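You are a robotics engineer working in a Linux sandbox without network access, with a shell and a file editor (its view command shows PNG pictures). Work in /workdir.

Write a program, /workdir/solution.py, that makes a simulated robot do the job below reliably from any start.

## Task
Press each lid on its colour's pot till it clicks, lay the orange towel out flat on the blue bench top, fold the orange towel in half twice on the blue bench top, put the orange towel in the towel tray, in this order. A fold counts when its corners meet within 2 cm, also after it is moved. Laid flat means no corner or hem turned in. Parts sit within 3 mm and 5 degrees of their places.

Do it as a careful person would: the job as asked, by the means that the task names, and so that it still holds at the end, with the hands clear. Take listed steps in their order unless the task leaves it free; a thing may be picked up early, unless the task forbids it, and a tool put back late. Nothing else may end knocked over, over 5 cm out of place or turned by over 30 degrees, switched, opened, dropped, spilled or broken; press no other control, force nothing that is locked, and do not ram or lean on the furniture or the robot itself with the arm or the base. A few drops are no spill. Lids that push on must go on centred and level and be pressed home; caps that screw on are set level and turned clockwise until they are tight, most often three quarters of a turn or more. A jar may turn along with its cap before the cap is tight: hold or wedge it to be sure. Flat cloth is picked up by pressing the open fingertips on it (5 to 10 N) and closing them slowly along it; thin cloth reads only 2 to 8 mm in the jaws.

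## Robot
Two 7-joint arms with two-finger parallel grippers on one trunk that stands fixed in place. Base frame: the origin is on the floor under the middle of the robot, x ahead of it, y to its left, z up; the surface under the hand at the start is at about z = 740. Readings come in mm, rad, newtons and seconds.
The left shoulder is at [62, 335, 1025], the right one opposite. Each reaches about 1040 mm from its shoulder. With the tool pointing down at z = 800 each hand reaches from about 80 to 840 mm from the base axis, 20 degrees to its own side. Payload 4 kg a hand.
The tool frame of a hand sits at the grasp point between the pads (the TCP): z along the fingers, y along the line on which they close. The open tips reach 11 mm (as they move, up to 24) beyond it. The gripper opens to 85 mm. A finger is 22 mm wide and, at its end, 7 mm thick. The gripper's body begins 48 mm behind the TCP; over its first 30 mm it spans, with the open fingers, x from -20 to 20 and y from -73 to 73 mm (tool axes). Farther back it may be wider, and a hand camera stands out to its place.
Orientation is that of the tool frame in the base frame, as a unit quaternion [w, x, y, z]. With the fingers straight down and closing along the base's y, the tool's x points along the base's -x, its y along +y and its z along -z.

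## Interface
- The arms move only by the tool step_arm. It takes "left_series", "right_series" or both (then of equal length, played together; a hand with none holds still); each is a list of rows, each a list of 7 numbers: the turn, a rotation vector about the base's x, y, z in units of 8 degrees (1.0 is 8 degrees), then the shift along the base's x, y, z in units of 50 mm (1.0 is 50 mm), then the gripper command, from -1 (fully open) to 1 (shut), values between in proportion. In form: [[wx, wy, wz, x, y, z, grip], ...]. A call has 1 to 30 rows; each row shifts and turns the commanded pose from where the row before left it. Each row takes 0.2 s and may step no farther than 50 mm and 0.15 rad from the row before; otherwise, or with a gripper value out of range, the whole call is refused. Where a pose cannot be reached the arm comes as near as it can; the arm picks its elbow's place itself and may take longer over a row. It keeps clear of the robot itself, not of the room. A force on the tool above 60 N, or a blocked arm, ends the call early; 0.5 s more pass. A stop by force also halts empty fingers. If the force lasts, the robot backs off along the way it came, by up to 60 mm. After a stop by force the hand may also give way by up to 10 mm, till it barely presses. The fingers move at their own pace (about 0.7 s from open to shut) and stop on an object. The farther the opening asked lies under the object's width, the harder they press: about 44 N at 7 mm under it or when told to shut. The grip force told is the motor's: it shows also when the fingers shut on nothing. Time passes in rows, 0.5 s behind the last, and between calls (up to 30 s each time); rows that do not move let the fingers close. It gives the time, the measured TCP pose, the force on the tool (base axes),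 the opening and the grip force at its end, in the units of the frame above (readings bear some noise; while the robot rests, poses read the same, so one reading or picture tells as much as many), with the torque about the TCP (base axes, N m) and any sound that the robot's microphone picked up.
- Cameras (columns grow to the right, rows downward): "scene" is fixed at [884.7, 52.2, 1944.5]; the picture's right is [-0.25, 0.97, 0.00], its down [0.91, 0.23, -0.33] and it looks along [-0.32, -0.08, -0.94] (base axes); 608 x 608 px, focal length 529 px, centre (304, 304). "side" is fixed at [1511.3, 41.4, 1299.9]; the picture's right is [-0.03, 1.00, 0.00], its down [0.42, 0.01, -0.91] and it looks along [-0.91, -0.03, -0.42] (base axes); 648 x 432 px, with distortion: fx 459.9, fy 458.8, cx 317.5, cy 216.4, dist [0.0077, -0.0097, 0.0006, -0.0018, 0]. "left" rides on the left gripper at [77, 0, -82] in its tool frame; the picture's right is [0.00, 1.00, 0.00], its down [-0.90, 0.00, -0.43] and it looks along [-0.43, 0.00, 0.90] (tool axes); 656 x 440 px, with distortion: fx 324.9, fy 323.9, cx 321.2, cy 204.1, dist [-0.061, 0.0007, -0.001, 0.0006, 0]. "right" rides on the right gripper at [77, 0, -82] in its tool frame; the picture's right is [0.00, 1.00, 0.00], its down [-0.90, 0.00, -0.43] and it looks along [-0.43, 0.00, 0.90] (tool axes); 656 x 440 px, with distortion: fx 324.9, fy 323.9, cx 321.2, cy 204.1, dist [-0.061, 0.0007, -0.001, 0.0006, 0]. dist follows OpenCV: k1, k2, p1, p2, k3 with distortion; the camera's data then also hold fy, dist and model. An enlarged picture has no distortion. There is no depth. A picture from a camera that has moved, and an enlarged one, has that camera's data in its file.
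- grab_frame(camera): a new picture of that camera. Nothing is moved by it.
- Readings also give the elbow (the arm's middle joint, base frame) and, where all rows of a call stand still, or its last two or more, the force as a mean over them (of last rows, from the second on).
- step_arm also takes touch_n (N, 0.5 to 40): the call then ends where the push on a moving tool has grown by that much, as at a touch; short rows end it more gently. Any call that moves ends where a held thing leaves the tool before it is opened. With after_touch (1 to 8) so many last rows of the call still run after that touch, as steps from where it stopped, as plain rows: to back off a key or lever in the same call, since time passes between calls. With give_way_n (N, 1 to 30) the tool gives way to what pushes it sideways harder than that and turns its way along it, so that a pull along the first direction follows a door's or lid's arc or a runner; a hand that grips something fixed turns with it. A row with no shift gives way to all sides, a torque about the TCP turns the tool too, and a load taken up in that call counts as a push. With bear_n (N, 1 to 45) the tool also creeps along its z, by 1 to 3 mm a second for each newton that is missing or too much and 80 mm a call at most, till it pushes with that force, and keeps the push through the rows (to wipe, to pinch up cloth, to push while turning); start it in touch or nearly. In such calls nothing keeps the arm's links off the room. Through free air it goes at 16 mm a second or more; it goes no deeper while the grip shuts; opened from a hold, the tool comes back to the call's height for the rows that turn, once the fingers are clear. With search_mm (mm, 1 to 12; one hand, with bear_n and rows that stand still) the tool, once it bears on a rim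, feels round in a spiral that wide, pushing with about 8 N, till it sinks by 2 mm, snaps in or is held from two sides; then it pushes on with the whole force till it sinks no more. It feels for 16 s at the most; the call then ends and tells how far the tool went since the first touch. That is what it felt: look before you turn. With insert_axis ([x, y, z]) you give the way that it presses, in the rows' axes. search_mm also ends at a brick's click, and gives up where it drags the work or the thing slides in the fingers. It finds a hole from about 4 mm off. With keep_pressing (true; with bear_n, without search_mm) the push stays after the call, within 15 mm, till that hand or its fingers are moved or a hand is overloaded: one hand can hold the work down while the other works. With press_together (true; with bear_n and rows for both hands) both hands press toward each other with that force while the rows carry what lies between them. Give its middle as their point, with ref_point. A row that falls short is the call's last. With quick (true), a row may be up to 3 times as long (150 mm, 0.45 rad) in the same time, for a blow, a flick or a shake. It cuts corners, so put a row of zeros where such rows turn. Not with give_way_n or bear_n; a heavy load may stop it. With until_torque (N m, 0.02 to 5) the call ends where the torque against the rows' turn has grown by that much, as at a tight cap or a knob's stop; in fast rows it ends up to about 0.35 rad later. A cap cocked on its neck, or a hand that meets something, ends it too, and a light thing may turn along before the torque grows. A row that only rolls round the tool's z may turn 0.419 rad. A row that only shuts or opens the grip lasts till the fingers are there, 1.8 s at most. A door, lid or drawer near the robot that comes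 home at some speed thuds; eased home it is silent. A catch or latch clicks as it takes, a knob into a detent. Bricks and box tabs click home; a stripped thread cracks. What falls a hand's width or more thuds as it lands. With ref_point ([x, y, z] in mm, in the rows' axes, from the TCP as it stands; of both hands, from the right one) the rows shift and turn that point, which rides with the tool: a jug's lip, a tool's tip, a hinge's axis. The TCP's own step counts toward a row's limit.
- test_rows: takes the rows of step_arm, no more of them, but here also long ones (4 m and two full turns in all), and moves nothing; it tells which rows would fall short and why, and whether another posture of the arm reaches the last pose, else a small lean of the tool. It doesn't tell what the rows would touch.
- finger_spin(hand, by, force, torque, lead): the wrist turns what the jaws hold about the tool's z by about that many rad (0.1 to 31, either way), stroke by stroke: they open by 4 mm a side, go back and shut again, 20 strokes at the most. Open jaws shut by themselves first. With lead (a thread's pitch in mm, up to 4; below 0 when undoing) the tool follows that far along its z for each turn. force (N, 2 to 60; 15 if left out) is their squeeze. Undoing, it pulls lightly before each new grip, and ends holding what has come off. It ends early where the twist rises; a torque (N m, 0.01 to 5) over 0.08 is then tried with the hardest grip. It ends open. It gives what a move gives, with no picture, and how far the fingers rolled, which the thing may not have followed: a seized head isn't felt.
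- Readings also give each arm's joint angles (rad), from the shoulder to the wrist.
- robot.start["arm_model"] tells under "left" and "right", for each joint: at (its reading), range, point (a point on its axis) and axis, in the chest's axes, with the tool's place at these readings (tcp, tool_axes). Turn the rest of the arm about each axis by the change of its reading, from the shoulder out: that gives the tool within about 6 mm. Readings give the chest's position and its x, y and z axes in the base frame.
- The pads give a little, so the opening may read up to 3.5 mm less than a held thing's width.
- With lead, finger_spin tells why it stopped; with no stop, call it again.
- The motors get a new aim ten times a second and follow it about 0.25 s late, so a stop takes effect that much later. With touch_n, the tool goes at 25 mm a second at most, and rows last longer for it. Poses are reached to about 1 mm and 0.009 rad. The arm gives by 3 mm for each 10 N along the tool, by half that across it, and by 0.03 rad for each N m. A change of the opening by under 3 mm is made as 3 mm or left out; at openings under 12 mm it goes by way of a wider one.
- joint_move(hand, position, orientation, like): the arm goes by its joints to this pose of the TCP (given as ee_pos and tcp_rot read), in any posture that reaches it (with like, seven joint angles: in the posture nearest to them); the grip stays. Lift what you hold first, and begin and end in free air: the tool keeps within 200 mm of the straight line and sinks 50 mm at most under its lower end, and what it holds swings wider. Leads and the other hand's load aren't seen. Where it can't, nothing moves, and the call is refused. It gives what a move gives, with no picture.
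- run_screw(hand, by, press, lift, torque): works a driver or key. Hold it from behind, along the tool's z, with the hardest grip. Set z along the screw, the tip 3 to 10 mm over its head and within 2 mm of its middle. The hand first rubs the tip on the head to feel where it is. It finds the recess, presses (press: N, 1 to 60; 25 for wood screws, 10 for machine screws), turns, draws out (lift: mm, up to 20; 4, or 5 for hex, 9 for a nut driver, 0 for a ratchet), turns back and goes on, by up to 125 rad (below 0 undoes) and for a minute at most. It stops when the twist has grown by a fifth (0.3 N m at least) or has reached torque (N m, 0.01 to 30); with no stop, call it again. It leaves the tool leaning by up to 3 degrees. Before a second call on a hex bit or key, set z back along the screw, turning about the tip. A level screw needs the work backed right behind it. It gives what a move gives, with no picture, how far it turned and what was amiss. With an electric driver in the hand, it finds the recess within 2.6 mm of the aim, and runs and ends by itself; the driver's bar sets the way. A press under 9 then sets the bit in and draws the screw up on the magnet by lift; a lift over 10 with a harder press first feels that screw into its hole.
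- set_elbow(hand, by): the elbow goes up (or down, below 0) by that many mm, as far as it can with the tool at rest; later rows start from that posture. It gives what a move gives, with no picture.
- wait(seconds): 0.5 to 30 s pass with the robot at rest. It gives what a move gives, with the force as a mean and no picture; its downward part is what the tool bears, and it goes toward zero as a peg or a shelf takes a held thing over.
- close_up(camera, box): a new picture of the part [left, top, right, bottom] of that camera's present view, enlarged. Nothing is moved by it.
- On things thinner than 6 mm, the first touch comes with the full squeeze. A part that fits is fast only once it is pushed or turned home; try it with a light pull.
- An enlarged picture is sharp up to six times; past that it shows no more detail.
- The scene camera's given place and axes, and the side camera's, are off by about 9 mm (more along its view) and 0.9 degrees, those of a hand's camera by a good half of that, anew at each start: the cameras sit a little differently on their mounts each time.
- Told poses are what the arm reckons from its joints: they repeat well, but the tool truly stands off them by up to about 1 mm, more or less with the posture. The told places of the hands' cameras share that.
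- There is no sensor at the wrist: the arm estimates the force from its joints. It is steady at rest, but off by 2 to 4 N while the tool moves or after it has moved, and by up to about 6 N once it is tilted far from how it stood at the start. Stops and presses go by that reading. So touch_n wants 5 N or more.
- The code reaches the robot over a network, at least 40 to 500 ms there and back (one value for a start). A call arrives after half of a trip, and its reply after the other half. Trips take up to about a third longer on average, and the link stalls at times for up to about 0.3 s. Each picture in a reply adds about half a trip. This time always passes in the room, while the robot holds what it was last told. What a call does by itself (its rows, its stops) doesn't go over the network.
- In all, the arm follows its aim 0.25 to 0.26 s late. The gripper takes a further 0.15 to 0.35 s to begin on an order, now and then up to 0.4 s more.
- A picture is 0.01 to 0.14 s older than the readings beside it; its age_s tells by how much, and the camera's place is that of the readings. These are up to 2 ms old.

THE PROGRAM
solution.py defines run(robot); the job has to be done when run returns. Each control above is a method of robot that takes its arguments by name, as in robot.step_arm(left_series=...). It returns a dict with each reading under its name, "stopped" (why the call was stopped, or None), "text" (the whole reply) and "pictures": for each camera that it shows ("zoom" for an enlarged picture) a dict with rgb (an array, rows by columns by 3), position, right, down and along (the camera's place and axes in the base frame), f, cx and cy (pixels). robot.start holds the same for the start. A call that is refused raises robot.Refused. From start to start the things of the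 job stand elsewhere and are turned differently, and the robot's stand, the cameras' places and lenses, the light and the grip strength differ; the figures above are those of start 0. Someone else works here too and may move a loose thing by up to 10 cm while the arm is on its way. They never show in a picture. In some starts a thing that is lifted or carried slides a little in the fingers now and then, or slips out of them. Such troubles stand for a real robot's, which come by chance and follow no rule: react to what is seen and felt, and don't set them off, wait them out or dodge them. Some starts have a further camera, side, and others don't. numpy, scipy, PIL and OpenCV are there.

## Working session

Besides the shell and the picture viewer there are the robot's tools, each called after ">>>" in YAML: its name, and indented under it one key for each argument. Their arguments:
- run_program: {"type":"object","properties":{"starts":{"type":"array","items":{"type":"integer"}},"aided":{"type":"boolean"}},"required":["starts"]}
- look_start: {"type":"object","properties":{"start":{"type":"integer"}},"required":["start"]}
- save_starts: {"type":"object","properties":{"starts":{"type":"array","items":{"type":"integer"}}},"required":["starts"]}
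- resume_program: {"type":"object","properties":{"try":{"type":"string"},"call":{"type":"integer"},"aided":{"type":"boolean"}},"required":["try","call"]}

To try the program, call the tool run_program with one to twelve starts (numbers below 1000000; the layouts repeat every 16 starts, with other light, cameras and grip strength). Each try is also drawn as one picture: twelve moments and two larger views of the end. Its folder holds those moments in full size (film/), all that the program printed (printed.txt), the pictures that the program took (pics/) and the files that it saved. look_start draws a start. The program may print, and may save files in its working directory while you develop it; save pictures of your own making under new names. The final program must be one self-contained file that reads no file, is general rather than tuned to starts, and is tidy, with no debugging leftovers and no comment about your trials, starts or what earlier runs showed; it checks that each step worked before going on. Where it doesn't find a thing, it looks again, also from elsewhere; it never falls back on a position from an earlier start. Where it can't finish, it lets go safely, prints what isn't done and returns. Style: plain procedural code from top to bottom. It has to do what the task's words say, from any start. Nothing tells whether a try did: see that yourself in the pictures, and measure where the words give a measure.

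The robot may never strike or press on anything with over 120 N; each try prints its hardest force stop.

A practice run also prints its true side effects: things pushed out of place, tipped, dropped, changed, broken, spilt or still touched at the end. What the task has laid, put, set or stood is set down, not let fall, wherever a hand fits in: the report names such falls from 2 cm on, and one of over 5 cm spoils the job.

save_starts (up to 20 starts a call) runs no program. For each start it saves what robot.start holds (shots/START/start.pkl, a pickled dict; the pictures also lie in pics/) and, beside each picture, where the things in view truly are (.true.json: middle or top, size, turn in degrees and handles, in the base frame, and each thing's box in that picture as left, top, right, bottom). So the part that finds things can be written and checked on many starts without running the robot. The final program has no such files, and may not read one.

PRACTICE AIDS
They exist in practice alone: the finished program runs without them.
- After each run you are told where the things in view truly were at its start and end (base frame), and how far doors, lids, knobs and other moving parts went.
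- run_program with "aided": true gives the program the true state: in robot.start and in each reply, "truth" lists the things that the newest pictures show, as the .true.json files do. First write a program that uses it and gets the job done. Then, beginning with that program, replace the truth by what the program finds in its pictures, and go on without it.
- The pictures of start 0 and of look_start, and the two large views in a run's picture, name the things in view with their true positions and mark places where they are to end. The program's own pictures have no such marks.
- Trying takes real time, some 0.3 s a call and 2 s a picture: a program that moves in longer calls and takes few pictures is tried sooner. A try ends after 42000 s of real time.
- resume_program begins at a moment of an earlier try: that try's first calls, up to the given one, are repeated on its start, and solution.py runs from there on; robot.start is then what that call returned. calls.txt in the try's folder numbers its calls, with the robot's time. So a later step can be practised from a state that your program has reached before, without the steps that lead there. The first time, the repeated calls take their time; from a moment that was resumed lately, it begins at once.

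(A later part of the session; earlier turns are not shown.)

View /workdir/v/a.png

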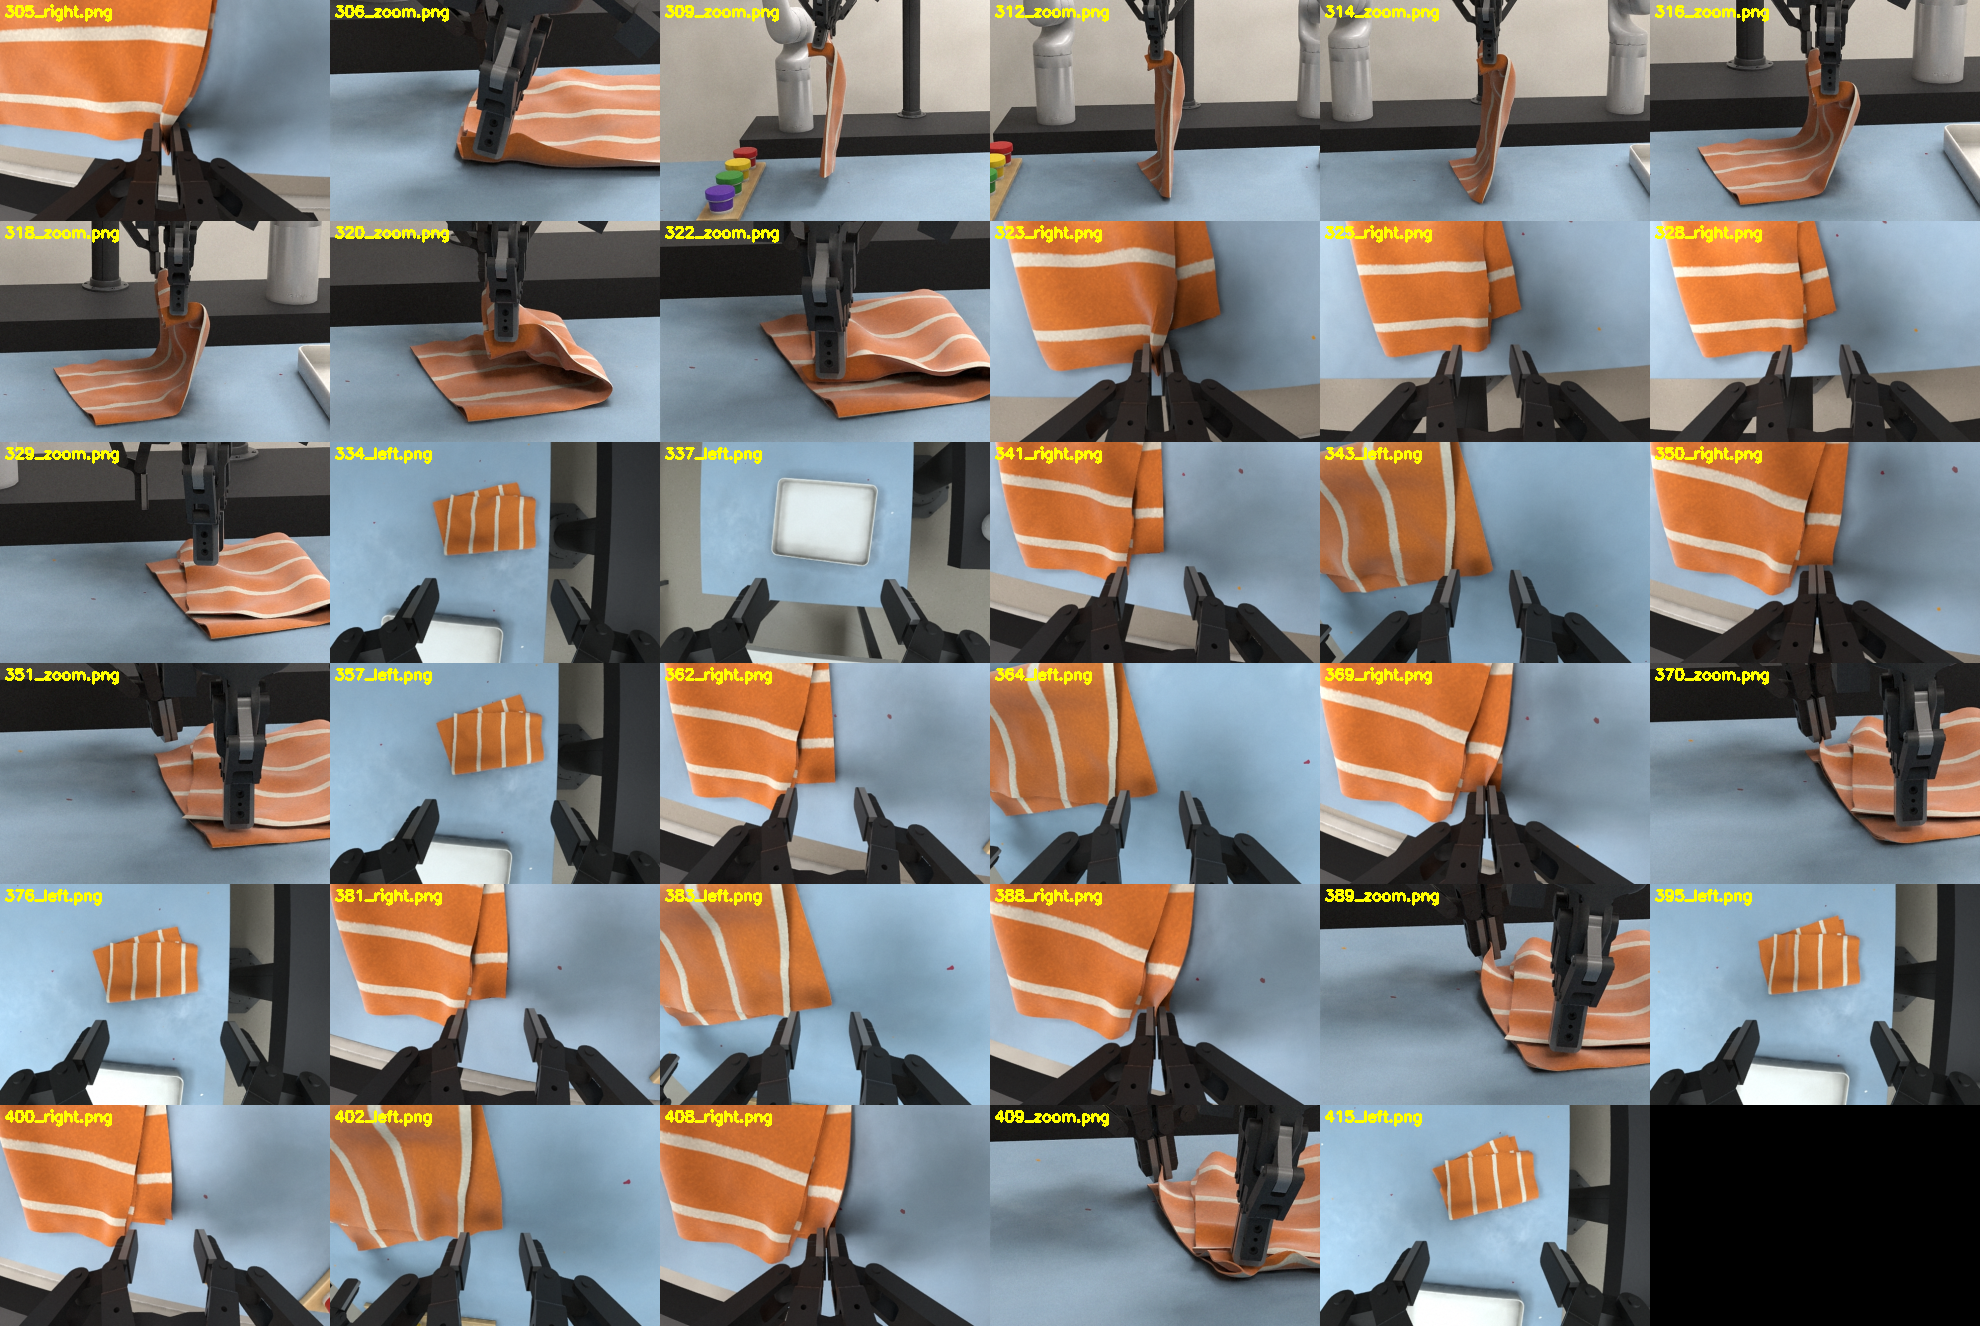

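```bash
cd /workdir; ls; wc -l src/*.py; nproc; cat src/70_fold.py
```

```text
build.py
dev
pics
runs
shots
solution.py
src
src_028
src_037
src_038
src_052
src_056
src_064
src_old1
start0
v
  228 src/10_motion.py
   76 src/20_seeing.py
  273 src/30_lids.py
  110 src/35_bench.py
  187 src/40_towelsight.py
  291 src/50_handling.py
  222 src/60_spread.py
  188 src/70_fold.py
   24 src/90_run.py
 1599 total
2


# ---------------------------------------------------------------- folding it and putting it away

FOLDED_ONCE = np.array([TOWEL_WIDTH, TOWEL_LENGTH / 2])
FOLDED_TWICE = np.array([TOWEL_LENGTH / 2, TOWEL_WIDTH / 2])
GRIP_MARGIN = 20.0                   # between a hold on a crease and the towel's edge
EDGE_DEPTH = 31.0                    # how far in from its side the folded towel is held
TOWEL_TIME = 850.0                   # seconds after which no fresh attempt at the towel is begun

# Ways to leave a hold, as steps outward, upward and in the opening: tipping its ridge over, wiping its flap open,
# or letting it sink.
TIPPING = ((5, 0, 10), (10, 1, 20), (15, 2, 30), (22, 5, 30), (29, 9, 30), (34, 16, 30), (36, 32, 30), (36, 60, 30))
SINKING = ((4, 0, 10), (9, 0, 20), (14, 0, 30), (19, 0, 40), (19, 4, 40), (19, 12, 40), (19, 24, 40), (19, 40, 40))


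def neatly_folded(shape, sizes, slack=0):
    """Whether the layers lie on each other so well that they cover hardly more than one of them does."""
    excess = shape["sizes"] - sizes
    return max(-excess.min() - 20, excess.max() - 12, *(shape["ends"] - 21), *(shape["gaps"] - 14), 4 * shape["stray"] - 16) < slack


def grips_along(middle, line, size):
    """A grip at either end of a line across the towel."""
    return {hand: (middle + SIDE[hand] * line * (size / 2 - GRIP_MARGIN), left_of(line), -SIDE[hand] * line)
            for hand in HANDS}


def leave_holds(ways):
    """Lets go with each hand by its steps, in its outward direction."""
    tracks = [[leant_out(hand, shifted(aim[hand], [*(way * outward), rise], opening)) for way, rise, opening in steps]
              for hand, (outward, steps) in ways.items()]
    move(*[dict(zip(ways, poses)) for poses in zip(*tracks)])
    report('released')  #dev


def lay_folded(path, line, clearance=18.0):
    """Lifts the towel till it hangs free from both hands, and lays it out along a path."""
    span = held_line()[1]
    hoist(path[0][0], path[0][1] + clearance, span, line)
    report('hanging')  #dev
    carry(both_holding(*path[0], span, line), {"rows": 3}, step=20)
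    side_view()  #dev
    for station in path[1:]: carry(both_holding(*station, span, line), step=18); report('station')  #dev
    report('laid')  #dev


def fold_across(plan):
    """Folds the flat towel hem to hem, with the crease away from the robot; gives its plan."""
    for _ in range(3):
        shape = shape_of(plan)
        if not lies_flat(shape):
            break
        grips = grips_along(shape["centre"], left_of(shape["along"]), TOWEL_WIDTH)
        grips = {hand: (on_stripe(plan, place, closing), closing, lead) for hand, (place, closing, lead) in grips.items()}
        if pinch(grips, 8, plan):
            crease = strip_place(max(232, 560 - state["near"]))
            lay_folded(laying_path(crease, heading(0), TOWEL_LENGTH / 2 - 8), 90)
            leave_holds(dict.fromkeys(HANDS, (heading(0), TIPPING)))
            return overview(430, crease - [100, 0])
        plan = overview()
    raise Lost


def sweep_poses(hand, edge, inward, depth, yaw, pile, most, lean):
    """Poses that keep a fingertip `depth` in from an edge, on cloth `pile` high, while the other sweeps in on the bench.

    The hand tilts by `most` at the most for that, and leans along the edge as near to `lean` as its reach allows.
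    """
    along, widest = left_of(inward), min(depth + 16, OPEN)
    for slant in sorted(range(-40, 41, 2), key=lambda slant: abs(slant - along @ lean)):
        poses = []
        for width in np.linspace(widest, 0, round(widest / 6) + 1):
            tilt = min(most, np.degrees(np.arctan(pile / (width + 7))))
            at = tips_pose(edge + (depth - width / 2) * inward, 0, yaw, width, slant * along + tilt * inward)
            poses.append(shifted(at, [0, 0, 11 * (np.sin(np.radians(abs(slant))) - np.sin(np.radians(length(at[3:5])))) - 2]))
        if all(within_reach(hand, at) for at in (shifted(poses[0], [0, 0, 45]), shifted(poses[-1], [0, 0, EASING]))):
            return poses
    raise Lost


def take_edges(plan, edges, line, least):
    """Takes all layers of the towel at an edge with each hand; tells whether the jaws read `least` or more.

    Loose layers do not follow a pinch from above, so one fingertip pins them and the other sweeps them up against it.
    """
    places = {hand: edge[0] + edge[2] * edge[1] for hand, edge in edges.items()}
    leans = {hand: np.array([*at[3:5]]) for hand, at in kept_apart(places, lambda hand, lean: sweep_poses(hand, *edges[hand], lean)[-1]).items()}
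    tracks = {hand: sweep_poses(hand, *edge, leans[hand]) for hand, edge in edges.items()}
    if not touch_down({hand: track[0] for hand, track in tracks.items()}, 12, plan):
        return False
    report('down')  #dev
    rows = max(map(len, tracks.values()))
    legs = [{hand: shifted(track[max(0, row + len(track) - rows)], [0, 0, aim[hand][2] - track[0][2]]) for hand, track in tracks.items()}
            for row in range(1, rows)]
    move({"rows": 2}, *legs, bear_n=8)
    report('shut')  #dev
    ease_up({hand: (places[hand], None, -SIDE[hand] * line) for hand in HANDS})
    report('eased')  #dev
    if all(thickness(hand) >= least[hand] for hand in HANDS):
        return True
    move(legs[-1], *legs[-2::-1], step=8)
    withdraw(HANDS)
    return False


def take_right_side(plan, shape, line, layers):
    """Takes the folded towel by its right side: at the hems with the right hand, by the first crease with the left."""
    across, yaw = left_of(line), angle_of(line) + 180
    hem, crease = (nearest(shape["corners"], shape["centre"] + way * line - 110 * across, 200) for way in (-100, 100))
    edges = {"right": (hem + 14 * line, across, EDGE_DEPTH + 1, yaw, 1.25 * layers, 8),
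             "left": (crease + GRIP_MARGIN * across, heading(yaw - 10), 20 + layers, yaw + 80, 1.25 * layers, 4)}
    return take_edges(plan, edges, line, {"right": 3.3, "left": 1.0})


def middle_between(place, line):
    return place


def press_ridge():
    at = aim["right"]
    report('before press')  #dev
    move({"right": shifted(at, [0, -11, -16])}, {"right": shifted(at, [0, -17, -38]), "step": 6}, {"rows": 2}, step=20)
    report('pressed')  #dev
    move({"right": shifted(at, [0, -17, 0])}, step=20)
    report('after press')  #dev


def fold_again(plan):
    """Folds the doubled towel side to side, with the crease to the left; gives its plan."""
    for count in range(4):
        shape = shape_of(plan)
        if not neatly_folded(shape, FOLDED_ONCE, 14 if count else 0):
            break
        line = left_of(shape["along"]) * np.sign(left_of(shape["along"])[0])
        if take_right_side(plan, shape, line, 2):
            crease = np.array([held_line()[0][0], state["middle"] + 130])
            stations = [(-266, 262), (-142, 237), (-92, 217), (2, 118), (-6, 118), (-70, 56), (-116, 9)]
            lay_folded([(crease + [0, way], height) for way, height in stations], wrap(held_line()[2] - angle_of(line)))
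            leave_holds({"left": (heading(0), TIPPING), "right": (heading(-90), SINKING)})
            press_ridge()
            return overview(400, crease - [0, 75])
        plan = overview(430, shape["centre"])
    raise Lost


def put_in_tray(plan):
    """Takes the folded towel by its last crease into the tray, and checks that it lies there as neatly."""
    find_tray([state["tray"][0]] + tray_spots())
    centre, along, _ = state["tray"]
    for count in range(4):
        shape = shape_of(plan)
        if not neatly_folded(shape, FOLDED_TWICE, 8 if count else 0):
            break
        if take_right_side(plan, shape, shape["along"], 4):
            stations = [(98, 124), (43, 96), (13, 76), (-17, 46), (-42, 11)]
            lay_folded([(centre + way * left_of(along), height) for way, height in stations],
                       angle_of(along) + wrap(held_line()[2] - angle_of(shape["along"])), 50)
            leave_holds({"left": (along, TIPPING), "right": (-left_of(along), SINKING)})
            press_ridge()
            move({hand: leant_out(hand, shifted(aim[hand], -110 * tool_axes(aim[hand])[:, 2])) for hand in HANDS})
            shape = shape_of(overview(400, centre))
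            if neatly_folded(shape, FOLDED_TWICE, 2) and max(outside("tray", corner) for corner in shape["corners"]) < 0:
                return
            break
        plan = overview(400, shape["centre"])
    raise Lost


def see_to_towel():
    """Spreads, folds and puts away the towel, beginning again wherever a step has gone wrong."""
    find_free_strip()
    state["deadline"] = state["reply"]["time"] + TOWEL_TIME
    for attempt in range(5):
        plan = spread_towel(stacked=attempt > 0)
        note('STAGE flat')  #dev
        try:
            plan = fold_across(plan)
            note('STAGE fold1')  #dev
            plan = fold_again(plan)
            note('STAGE fold2')  #dev
            put_in_tray(plan)
            note('STAGE tray')  #dev
            return
        except Lost:
            note('LOST', __import__('traceback').format_exc().split('File')[-2:])  #dev
            put_down()
    raise Trouble("the towel did not come out neatly folded")
```

```bash
cd /workdir; cat src/10_motion.py src/50_handling.py
```

```text
"""Caps the four paint pots, then spreads the towel, folds it twice and lays it in the tray.

Lengths are in mm and angles in degrees, in the base frame. A pose of a hand is an array of seven:
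the place of its TCP (3), the lean of its fingers toward x and y (2), its yaw and its opening.
"""
import cv2
import numpy as np
from scipy.optimize import least_squares
from scipy.spatial.transform import Rotation

HANDS = ("left", "right")
SIDE = {"left": 1, "right": -1}
OTHER = {"left": "right", "right": "left"}
SHOULDER = {"left": np.array([62.0, 335.0, 1025.0]), "right": np.array([62.0, -335.0, 1025.0])}
UPPER_ARM, FOREARM, HAND_LENGTH = 421.0, 314.0, 310.0
FINGERS_DOWN = np.diag([-1.0, 1.0, -1.0])
CAMERA_PLACE = np.array([77.0, 0.0, -82.0])
SIGHT_LINE = np.array([-0.391, 0.0, 0.921])   # through a hand camera's picture, a little above its middle
UP = np.array([0.0, 0.0, 1.0])
BENCH = 740.0
OPEN, FINGER_WIDTH = 85.0, 22.0

state = {}   # the robot, its latest reply, and what has been found out about the room
aim = {}     # the pose that each hand was last brought to
mount = {}   # how each hand camera sits off its told place: a shift and a turn in tool axes


class Trouble(Exception):
    """The job cannot go on."""


# ---------------------------------------------------------------- geometry

def length(vector):
    return float(np.linalg.norm(vector))


def unit(vector):
    return np.asarray(vector, float) / max(length(vector), 1e-9)


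def heading(angle):
    return np.array([np.cos(np.radians(angle)), np.sin(np.radians(angle))])


def left_of(direction):
    return np.array([-direction[1], direction[0]])


def angle_of(vector):
    return float(np.degrees(np.arctan2(vector[1], vector[0])))


def wrap(angle, period=360):
    return (angle + period / 2) % period - period / 2


def bearing(hand, place):
    """The direction from the hand's shoulder to a place."""
    return angle_of(np.asarray(place)[:2] - SHOULDER[hand][:2])


def pose(place, z, yaw, opening, lean=(0, 0)):
    return np.array([place[0], place[1], z, lean[0], lean[1], yaw, opening], float)


def shifted(old, shift=(0, 0, 0), opening=None):
    new = old.copy()
    new[:len(shift)] += shift
    if opening is not None:
        new[6] = opening
    return new


def tool_axes(at):
    lean = Rotation.from_rotvec([at[4], -at[3], 0], degrees=True)
    return (lean * Rotation.from_euler("z", at[5], degrees=True)).as_matrix() @ FINGERS_DOWN


def tip_reach(opening):
    """How far the fingertips stand beyond the TCP."""
    return np.sqrt(57.15 ** 2 - (opening / 2 - 6) ** 2) - 32.85


def within_reach(hand, at):
    """Whether the arm gets there with its elbow up, neither stretched out nor too bent at the wrist."""
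    fingers = tool_axes(at)[:, 2]
    wrist = at[:3] - HAND_LENGTH * fingers - SHOULDER[hand]
    far = length(wrist)
    if not 260 < far < 712:
        return False
    bend = np.arccos((FOREARM ** 2 + far ** 2 - UPPER_ARM ** 2) / (2 * FOREARM * far))
    rise = np.arctan2(wrist[2], length(wrist[:2])) - bend
    forearm = np.append(unit(wrist[:2]) * np.cos(rise), np.sin(rise))
    return forearm @ fingers > np.cos(np.radians(103))


def leant_out(hand, at):
    """The pose with its fingers leant away from the shoulder, or toward it, as far as reaching it takes."""
    outward = heading(bearing(hand, at))
    for lean in sorted(range(-30, 80, 2), key=abs):
        new = shifted(at, [0, 0, 0, *(lean * outward)])
        if within_reach(hand, new):
            return new
    return at


# ---------------------------------------------------------------- motion

def reading(hand, name):
    return np.array(state["reply"][hand + "_" + name], float)


def measured_axes(hand):
    return Rotation.from_quat(np.roll(reading(hand, "tcp_rot"), -1)).as_matrix()


def adopt_measured_pose(hand):
    axes = measured_axes(hand)
    lean = unit(axes[:2, 2]) * np.degrees(np.arccos(np.clip(-axes[2, 2], -1, 1)))
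    upright = Rotation.from_rotvec([-lean[1], lean[0], 0], degrees=True).as_matrix() @ axes
    yaw = aim[hand][5] + wrap(angle_of(-upright[:, 0]) - aim[hand][5])
    aim[hand] = np.array([*reading(hand, "ee_pos"), *lean, yaw, aim[hand][6]])


def row_between(old, new):
    turn = Rotation.from_matrix(tool_axes(new) @ tool_axes(old).T).as_rotvec(degrees=True)
    grip = np.clip(1 - 2 * new[6] / OPEN, -1, 1)
    return [round(float(value), 6) for value in (*(turn / 8), *((new[:3] - old[:3]) / 50), grip)]


def move(*legs, step=45.0, **options):
    """Moves through the legs and tells whether the end was reached.

    A leg is a dict of poses by hand. It may also set its own "step" a row, or its least number of "rows".
    """
    hands = [hand for hand in HANDS if any(hand in leg for leg in legs)]
    track = [{hand: aim[hand] for hand in hands}]
    for leg in legs:
        start = track[-1]
        change = {hand: leg.get(hand, start[hand]) - start[hand] for hand in hands}
        rows = max(max(length(way[:3]) / leg.get("step", step), (length(way[3:5]) + abs(way[5])) / 8)
                   for way in change.values())
        rows = max(leg.get("rows", 1), int(np.ceil(rows - 1e-6)))
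        for row in range(1, rows + 1):
            track.append({hand: shifted(start[hand], way[:6] * row / rows, start[hand][6] + way[6])
                          for hand, way in change.items()})
    state["told"] = ""
    for first in range(0, len(track) - 1, 30):
        part = track[first:first + 31]
        series = {hand + "_series": [row_between(old[hand], new[hand]) for old, new in zip(part, part[1:])]
                  for hand in hands}
        state["reply"] = state["robot"].step_arm(**series, **options)
        state["told"] += state["reply"]["text"]
        aim.update(part[-1])
        cut_short = bool(state["reply"]["stopped"]) or "out of reach" in state["reply"]["text"]
        if cut_short:
            break
    for hand in hands:
        adopt_measured_pose(hand)
    return not cut_short


def set_opening(hands, opening):
    move({hand: shifted(aim[hand], opening=opening) for hand in hands})


def swing_to(hand, at):
    """Goes to a pose in free air by the joints, which also brings the elbow up."""
    posture = [-np.radians(bearing(hand, at)), 0.45, 0.0, 1.5, 0.0, 1.2, 0.0]
    orientation = np.roll(Rotation.from_matrix(tool_axes(at)).as_quat(), 1)
    try:
        state["reply"] = state["robot"].joint_move(
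            hand=hand, position=at[:3].tolist(), orientation=orientation.tolist(), like=posture)
    except state["robot"].Refused:
        return False
    aim[hand] = shifted(at, opening=aim[hand][6])
    adopt_measured_pose(hand)
    return length(aim[hand][:3] - at[:3]) < 10


def raise_elbow(hand):
    try:
        state["reply"] = state["robot"].set_elbow(hand=hand, by=200)
    except state["robot"].Refused:
        pass


def travel(hand, to, height=870.0):
    """Takes an empty hand to a pose, crossing the bench at a safe height; tells whether it got there."""
    def raised(at):
        return leant_out(hand, shifted(at, [0, 0, max(0.0, height - at[2])]))

    def cross():
        return move(*[{hand: raised(at)} for at in (aim[hand], to) if at[2] < height - 1], {hand: to})

    if cross():
        return True
    for arm in HANDS:
        raise_elbow(arm)
    if cross():
        return True
    move({hand: shifted(aim[hand], [0, 0, max(0.0, 930 - aim[hand][2])])})
    above = raised(shifted(to, [0, 0, max(0.0, 930 - to[2])]))
    return swing_to(hand, above) and move({hand: to})


def rest_pose(hand):
    place = SHOULDER[hand][:2] + [330, SIDE[hand] * 220]
    return pose(place, 1000, bearing(hand, place) + 180, OPEN)


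def park(hand):
    if length(aim[hand][:3] - rest_pose(hand)[:3]) > 30:
        travel(hand, rest_pose(hand))


def take_over(robot):
    """Starts both arms off from their resting places with the elbows up."""
    state.clear()
    state.update(robot=robot, reply=robot.start, told="", twist={})
    for hand in HANDS:
        aim[hand] = pose((0, 0), 0, 180, OPEN)
        mount[hand] = np.zeros(6)
        adopt_measured_pose(hand)
    for hand in HANDS:
        if not swing_to(hand, rest_pose(hand)):
            park(hand)


# ---------------------------------------------------------------- handling the towel
#
# A grip is a place, the direction along which the fingers close there, and the direction in which the cloth is to
# lead off toward the other hand. Cloth buckles best along its weave, so the fingers close along an edge if one shows.

PINCH_OPENING = 40.0
NIP_OPENING = 24.0   # takes up only the top one of several layers
EASING = 14.0        # how far a new pinch is lifted before its thickness is read
FIRM_GRIP = 17.0     # newtons
HEM_INSET, SIDE_INSET = 28.0, 18.0   # how far in from the hem and from the side a corner is pinched


class Lost(Exception):
    """The towel is not held, or does not lie, as it should."""


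def thickness(hand):
    return float(reading(hand, "gripper_width"))


def has_cloth(hand):
    return aim[hand][6] == 0 and thickness(hand) >= 0.8


def fingertips(hand):
    return aim[hand][:3] + tool_axes(aim[hand])[:, 2] * tip_reach(aim[hand][6])


def tips_pose(place, height, yaw, opening, lean):
    """The pose that has its fingertips over a place, their lowest edge that high above the bench."""
    at = pose(place, BENCH + height + 11 * np.sin(np.radians(length(lean))), yaw, opening, lean)
    return shifted(at, -tool_axes(at)[:, 2] * tip_reach(opening))


def level_pose(hand, place, height, yaw, opening, lean=(0, 0)):
    """A pose with both fingertips equally high, as near that yaw and lean as the reach allows."""
    outward = bearing(hand, place)
    askew = wrap(yaw - outward, 180)
    for swivel in range(0, 91, 10):
        eased = np.sign(askew) * min(swivel, abs(askew))
        way = heading(outward + askew - eased)
        for tilt in sorted(range(-24, 25 + swivel // 3, 2), key=lambda tilt: abs(tilt - way @ lean)):
            at = tips_pose(place, height, yaw - eased, opening, tilt * way)
            if within_reach(hand, at) and within_reach(hand, shifted(at, [0, 0, 45])):
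                return at
    raise Lost


def holding(hand, place, height, lead, lean=(0, 0)):
    """The pose that holds the pinched cloth over a place, leading off from the fingers along `lead`."""
    outward = bearing(hand, place)
    yaw = outward + 180 + np.clip(wrap(angle_of(lead) - state["twist"][hand] - outward - 180), -140, 140)
    for tilt in sorted(range(-30, 82, 2), key=abs):
        at = tips_pose(place, height, yaw, 0, lean + tilt * heading(outward))
        if within_reach(hand, at):
            break
    return at


def kept_apart(places, pose_for, least_lean=0):
    """Poses over a place for each hand, leant apart as far as wrists and cameras need; a far hand leans least."""
    for lean in np.arange(least_lean, 32, 2):
        toward = {hand: unit(places.get(OTHER[hand], place) - place) for hand, place in places.items()}
        poses = {hand: pose_for(hand, lean * min(1, 1 + way[0]) * way) for hand, way in toward.items()}
        wrists = [at[:3] - HAND_LENGTH * tool_axes(at)[:, 2] for at in poses.values()]
        cameras = [at[:3] + tool_axes(at) @ CAMERA_PLACE for at in poses.values()]
        if len(poses) == 1 or (length(wrists[0] - wrists[1]) > 240 and length(cameras[0] - cameras[1]) > 110):
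            break
    return poses


def both_holding(middle, height, span, line=90.0, trail=0.0):
    """Both hands either side of a place, `line` pointing from the right one to the left one.

    The right hand's fingers lean by `trail` to the left of that line.
    """
    places = {hand: middle + SIDE[hand] * heading(line) * span / 2 for hand in HANDS}
    leans = {"left": 0, "right": trail * heading(line + 90)}
    return kept_apart(places, lambda hand, lean: holding(
        hand, places[hand], height, -SIDE[hand] * heading(line), lean + leans[hand]))


def pinch_yaw(hand, place, closing, lead):
    """Of the two yaws that close the fingers along a direction, the one that leaves the wrist room to turn."""
    wanted = angle_of(lead) + 180 + 45 * SIDE[hand]
    middle = bearing(hand, place) + 180
    turn = wrap(wanted + wrap(angle_of(closing) + 90 - wanted, 180) - middle)
    return middle + (turn if abs(turn) <= 118 else wrap(turn + 180))


def pressing_poses(grips, opening, least_lean=0):
    """The poses that put the fingertips on the bench at these grips."""
    def pressing(hand, lean):
        return level_pose(hand, grips[hand][0], -2, pinch_yaw(hand, *grips[hand]), opening, lean)

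    return kept_apart({hand: grip[0] for hand, grip in grips.items()}, pressing, least_lean)


def hover(poses, plan):
    """Brings the hands over these poses; tells whether the towel still lies as in the plan, if there is one."""
    if not all(travel(hand, shifted(at, [0, 0, 45]), height=at[2] + 90) for hand, at in poses.items()):
        raise Lost
    return plan is None or undisturbed(plan, poses)


def touch_down(poses, pile, plan=None):
    """Brings the fingertips down on cloth at most `pile` high, unless it has been moved; tells whether it did."""
    if not hover(poses, plan):
        return False
    move({hand: shifted(at, [0, 0, pile + 6]) for hand, at in poses.items()}, step=20)
    move(poses, step=5, touch_n=6)
    return True


def finger_rows(hands, opening, pace, drift=None):
    """Legs that open or shut the fingers by `pace` a row, their tips level; each hand shifts by its drift meanwhile."""
    before = max(aim[hand][6] for hand in hands)
    legs = []
    for part in np.linspace(0, 1, round(abs(opening - before) / pace) + 1)[1:]:
        width = before + part * (opening - before)
        sink = tip_reach(before) - tip_reach(width)
        # Rows that also shift a little do not wait for the fingers, which then move evenly.
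        legs.append({hand: shifted(aim[hand], sink * tool_axes(aim[hand])[:, 2]
                                   + part * (drift or {}).get(hand, np.array([0.5, 0, 0])), width) for hand in hands})
    return legs


def work_fingers(hands, opening, force, drift=None):
    """Opens or shuts the fingers slowly while they press on the cloth."""
    move({"rows": 2}, *finger_rows(hands, opening, 5, drift), bear_n=force)


def tighten(hands):
    """Jaws that have come to rest on cloth without squeezing it do so once they are slackened and shut again."""
    for _ in range(3):
        slack = [hand for hand in hands if thickness(hand) > 1 and reading(hand, "grasp_force") < FIRM_GRIP]
        if slack:
            note('slack', [(hand, thickness(hand), float(reading(hand, 'grasp_force'))) for hand in slack])  #dev
            move(*[{"rows": rows, **{hand: shifted(aim[hand], [0, 0, rise], part * (thickness(hand) + 3)) for hand in slack}}
                   for rise, part, rows in ((-8, 0, 2), (-9, 1, 2), (-8, 0, 4), (0, 0, 2))])


def ease_up(grips):
    """Lifts new holds a little: the fingers only shut fully, and show what they have, once they are off the bench."""
    halfway, lifted = ({hand: shifted(aim[hand], [0, 0, part * EASING]) for hand in grips} for part in (0.5, 1))
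    move(halfway, {"rows": 1}, lifted, {"rows": 1}, step=EASING / 4)
    tighten(grips)
    for hand, (place, closing, lead) in grips.items():
        state["twist"][hand] = angle_of(lead) - aim[hand][5]
        note('pinched', hand, np.round(place), 'w', thickness(hand), 'g', reading(hand, 'grasp_force'), 'lean', round(length(aim[hand][3:5])), 'twist', round(wrap(state['twist'][hand])))  #dev


def ease_down(hands):
    move({hand: shifted(aim[hand], [0, 0, -EASING]) for hand in hands}, step=EASING / 4)


def withdraw(hands):
    move({hand: shifted(aim[hand], -50 * tool_axes(aim[hand])[:, 2]) for hand in hands}, step=17)


def let_go(hands, opening=50.0):
    set_opening(hands, opening)
    withdraw(hands)


def undo_pinch(hands, opening):
    """Presses the pinched cloth on the bench again, and spreads it with the opening fingers."""
    ease_down(hands)
    work_fingers(hands, opening, 6)
    withdraw(hands)


def pinch(grips, pile, plan=None, opening=PINCH_OPENING, only=HANDS, least_lean=0):
    """Presses the open fingertips on the cloth and closes them along it; tells whether each hand holds a fold."""
    poses = {hand: at for hand, at in pressing_poses(grips, opening, least_lean).items() if hand in only}
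    if not touch_down(poses, pile, plan):
        return False
    work_fingers(poses, 0, 9)
    ease_up({hand: grips[hand] for hand in poses})
    if all(thickness(hand) > 1 for hand in poses):
        return True
    undo_pinch(poses, opening)
    return False


def smooth_out(strokes, pile):
    """Sets two fingertips down at a place and spreads them: one holds the cloth, the other wipes it outward."""
    grips = {hand: (place + 6 * outward, outward, -outward) for hand, (place, outward) in strokes.items()}
    poses = pressing_poses(grips, 12)
    closing = {hand: heading(at[5] + 90) for hand, at in poses.items()}
    outward = {hand: way * np.sign(way @ strokes[hand][1]) for hand, way in closing.items()}
    touch_down({hand: shifted(at, [0, 0, 0, *(2 * outward[hand])]) for hand, at in poses.items()}, pile)
    work_fingers(strokes, 70, 7, {hand: np.append(29 * way, 0) for hand, way in outward.items()})
    withdraw(strokes)
    report('smoothed')  #dev


def fingers_fit(place, closing):
    reach = PINCH_OPENING / 2 + 14
    return all(room_at(point) > 3 for point in patch(place, closing, (-reach, 0, reach), left_of(closing), (-13, 13)))


def corner_grip(corner, deep=False):
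    """A grip at a point of the outline where the fingers have room, or None."""
    tip, hem, side, inward = (corner[part] for part in ("tip", "hem", "side", "inward"))
    grips = [(tip + depth * inward, heading(angle_of(inward) + turn), inward)
             for depth in (32, 44, 56) for turn in (0, 30, -30, 60, -60)]
    if corner["woven"] and deep:
        grips.insert(0, (tip + 60 * inward, side, inward))
    elif corner["woven"]:
        grips[:0] = [(tip + (SIDE_INSET + more) * hem + (HEM_INSET + further) * side, side, hem)
                     for more, further in ((0, 0), (12, 0), (0, 12))]
    return next((grip for grip in grips if fingers_fit(*grip[:2])), None)


def take_corner(hand, corner, deep=False, first_opening=PINCH_OPENING):
    """Looks closely at a point of the outline and pinches it up; gives it as seen then, or None."""
    expected = corner["tip"]
    for opening in (first_opening, PINCH_OPENING):
        grip = corner_grip(corner, deep)
        if grip is None:
            return None
        turn = wrap(pinch_yaw(hand, *grip) - bearing(hand, grip[0]) - 180)
        plan = plan_of(look(hand, corner["tip"] + 10 * corner["inward"], BENCH, 250, np.clip(turn, -90, 90)))
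        close = [seen for seen in corners_of(plan) if length(seen["tip"] - expected) < 45]
        note('examine', hand, np.round(corner['tip']), [(np.round(c['tip']), c['flaws']) for c in close])  #dev
        if close and close[0]["flaw"] < max(1, corner["flaw"]):
            corner = close[0]
        elif close:
            corner = dict(corner, tip=nearest([seen["tip"] for seen in close], expected, 45))
        grip = corner_grip(corner, deep)
        if grip is None or not share(plan, "cloth", grip[0]):
            return None
        if pinch({hand: grip}, 14.0 if corner["flaw"] < 1 else 30.0, opening=opening):
            return corner
    return None


def carry(*legs, step=40.0):
    """Moves hands that hold the towel, and makes sure that they still do."""
    arrived = move(*legs, step=step)
    if not arrived or not all(has_cloth(hand) for hand in HANDS if any(hand in leg for leg in legs)):
        raise Lost


def held_line():
    """Middle, span and direction of the line from the right hand's fingertips to the left one's."""
    left, right = fingertips("left")[:2], fingertips("right")[:2]
    return (left + right) / 2, length(left - right), angle_of(left - right)


def hoist(to, height, span, line):
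    """Lifts the towel with both hands till it hangs free, then takes it over a place."""
    middle, _, start = held_line()
    turn = wrap(line - start)
    carry({hand: leant_out(hand, shifted(aim[hand], [0, 0, 20])) for hand in HANDS}, step=10)
    carry(*[both_holding(middle + part ** 2 * (to - middle), 20 + min(1, 1.6 * part) * (height - 20), span,
                         start + part * turn) for part in np.linspace(0, 1, 9)[1:]], step=32)


def tauten(middle, height, most):
    """Draws the hands apart till the cloth between them pulls; gives a span that keeps it nearly taut."""
    taut = not move(both_holding(middle, height, most), step=2.5, touch_n=8)
    span = held_line()[1] - 7 * taut
    note('taut', taut, round(span), reading('left', 'ft_force'), reading('right', 'ft_force'))  #dev
    return span


def laying_path(end, direction, hanging, last_height=5.0):
    """Places and heights for a hold that lets hanging cloth touch down trailing, and lays it out up to `end`."""
    stations = [(1.25 * hanging + 70, hanging + 7), (hanging + 10, hanging - 18), (hanging - 40, hanging - 38),
                (40, 28), (0, last_height)]
    return [(end - way * direction, height) for way, height in stations]


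def put_down():
    """Lowers whatever the hands still hold onto the free strip of bench and lets go of it."""
    holders = [hand for hand in HANDS if has_cloth(hand)]
    if len(holders) == 2:
        move(both_holding(strip_place(330), 330, min(held_line()[1], 240)))
    for hand in HANDS:
        if hand not in holders[:1] and length(aim[hand][:3] - rest_pose(hand)[:3]) > 30:
            let_go([hand])
            park(hand)
    for hand in holders[:1]:
        lead = (0, -SIDE[hand])
        move({hand: leant_out(hand, shifted(aim[hand], [0, 0, max(0.0, 930 - aim[hand][2])]))},
             {hand: holding(hand, strip_place(400), 420, lead)}, {hand: holding(hand, strip_place(130), 20, lead), "step": 30})
        let_go([hand])
```

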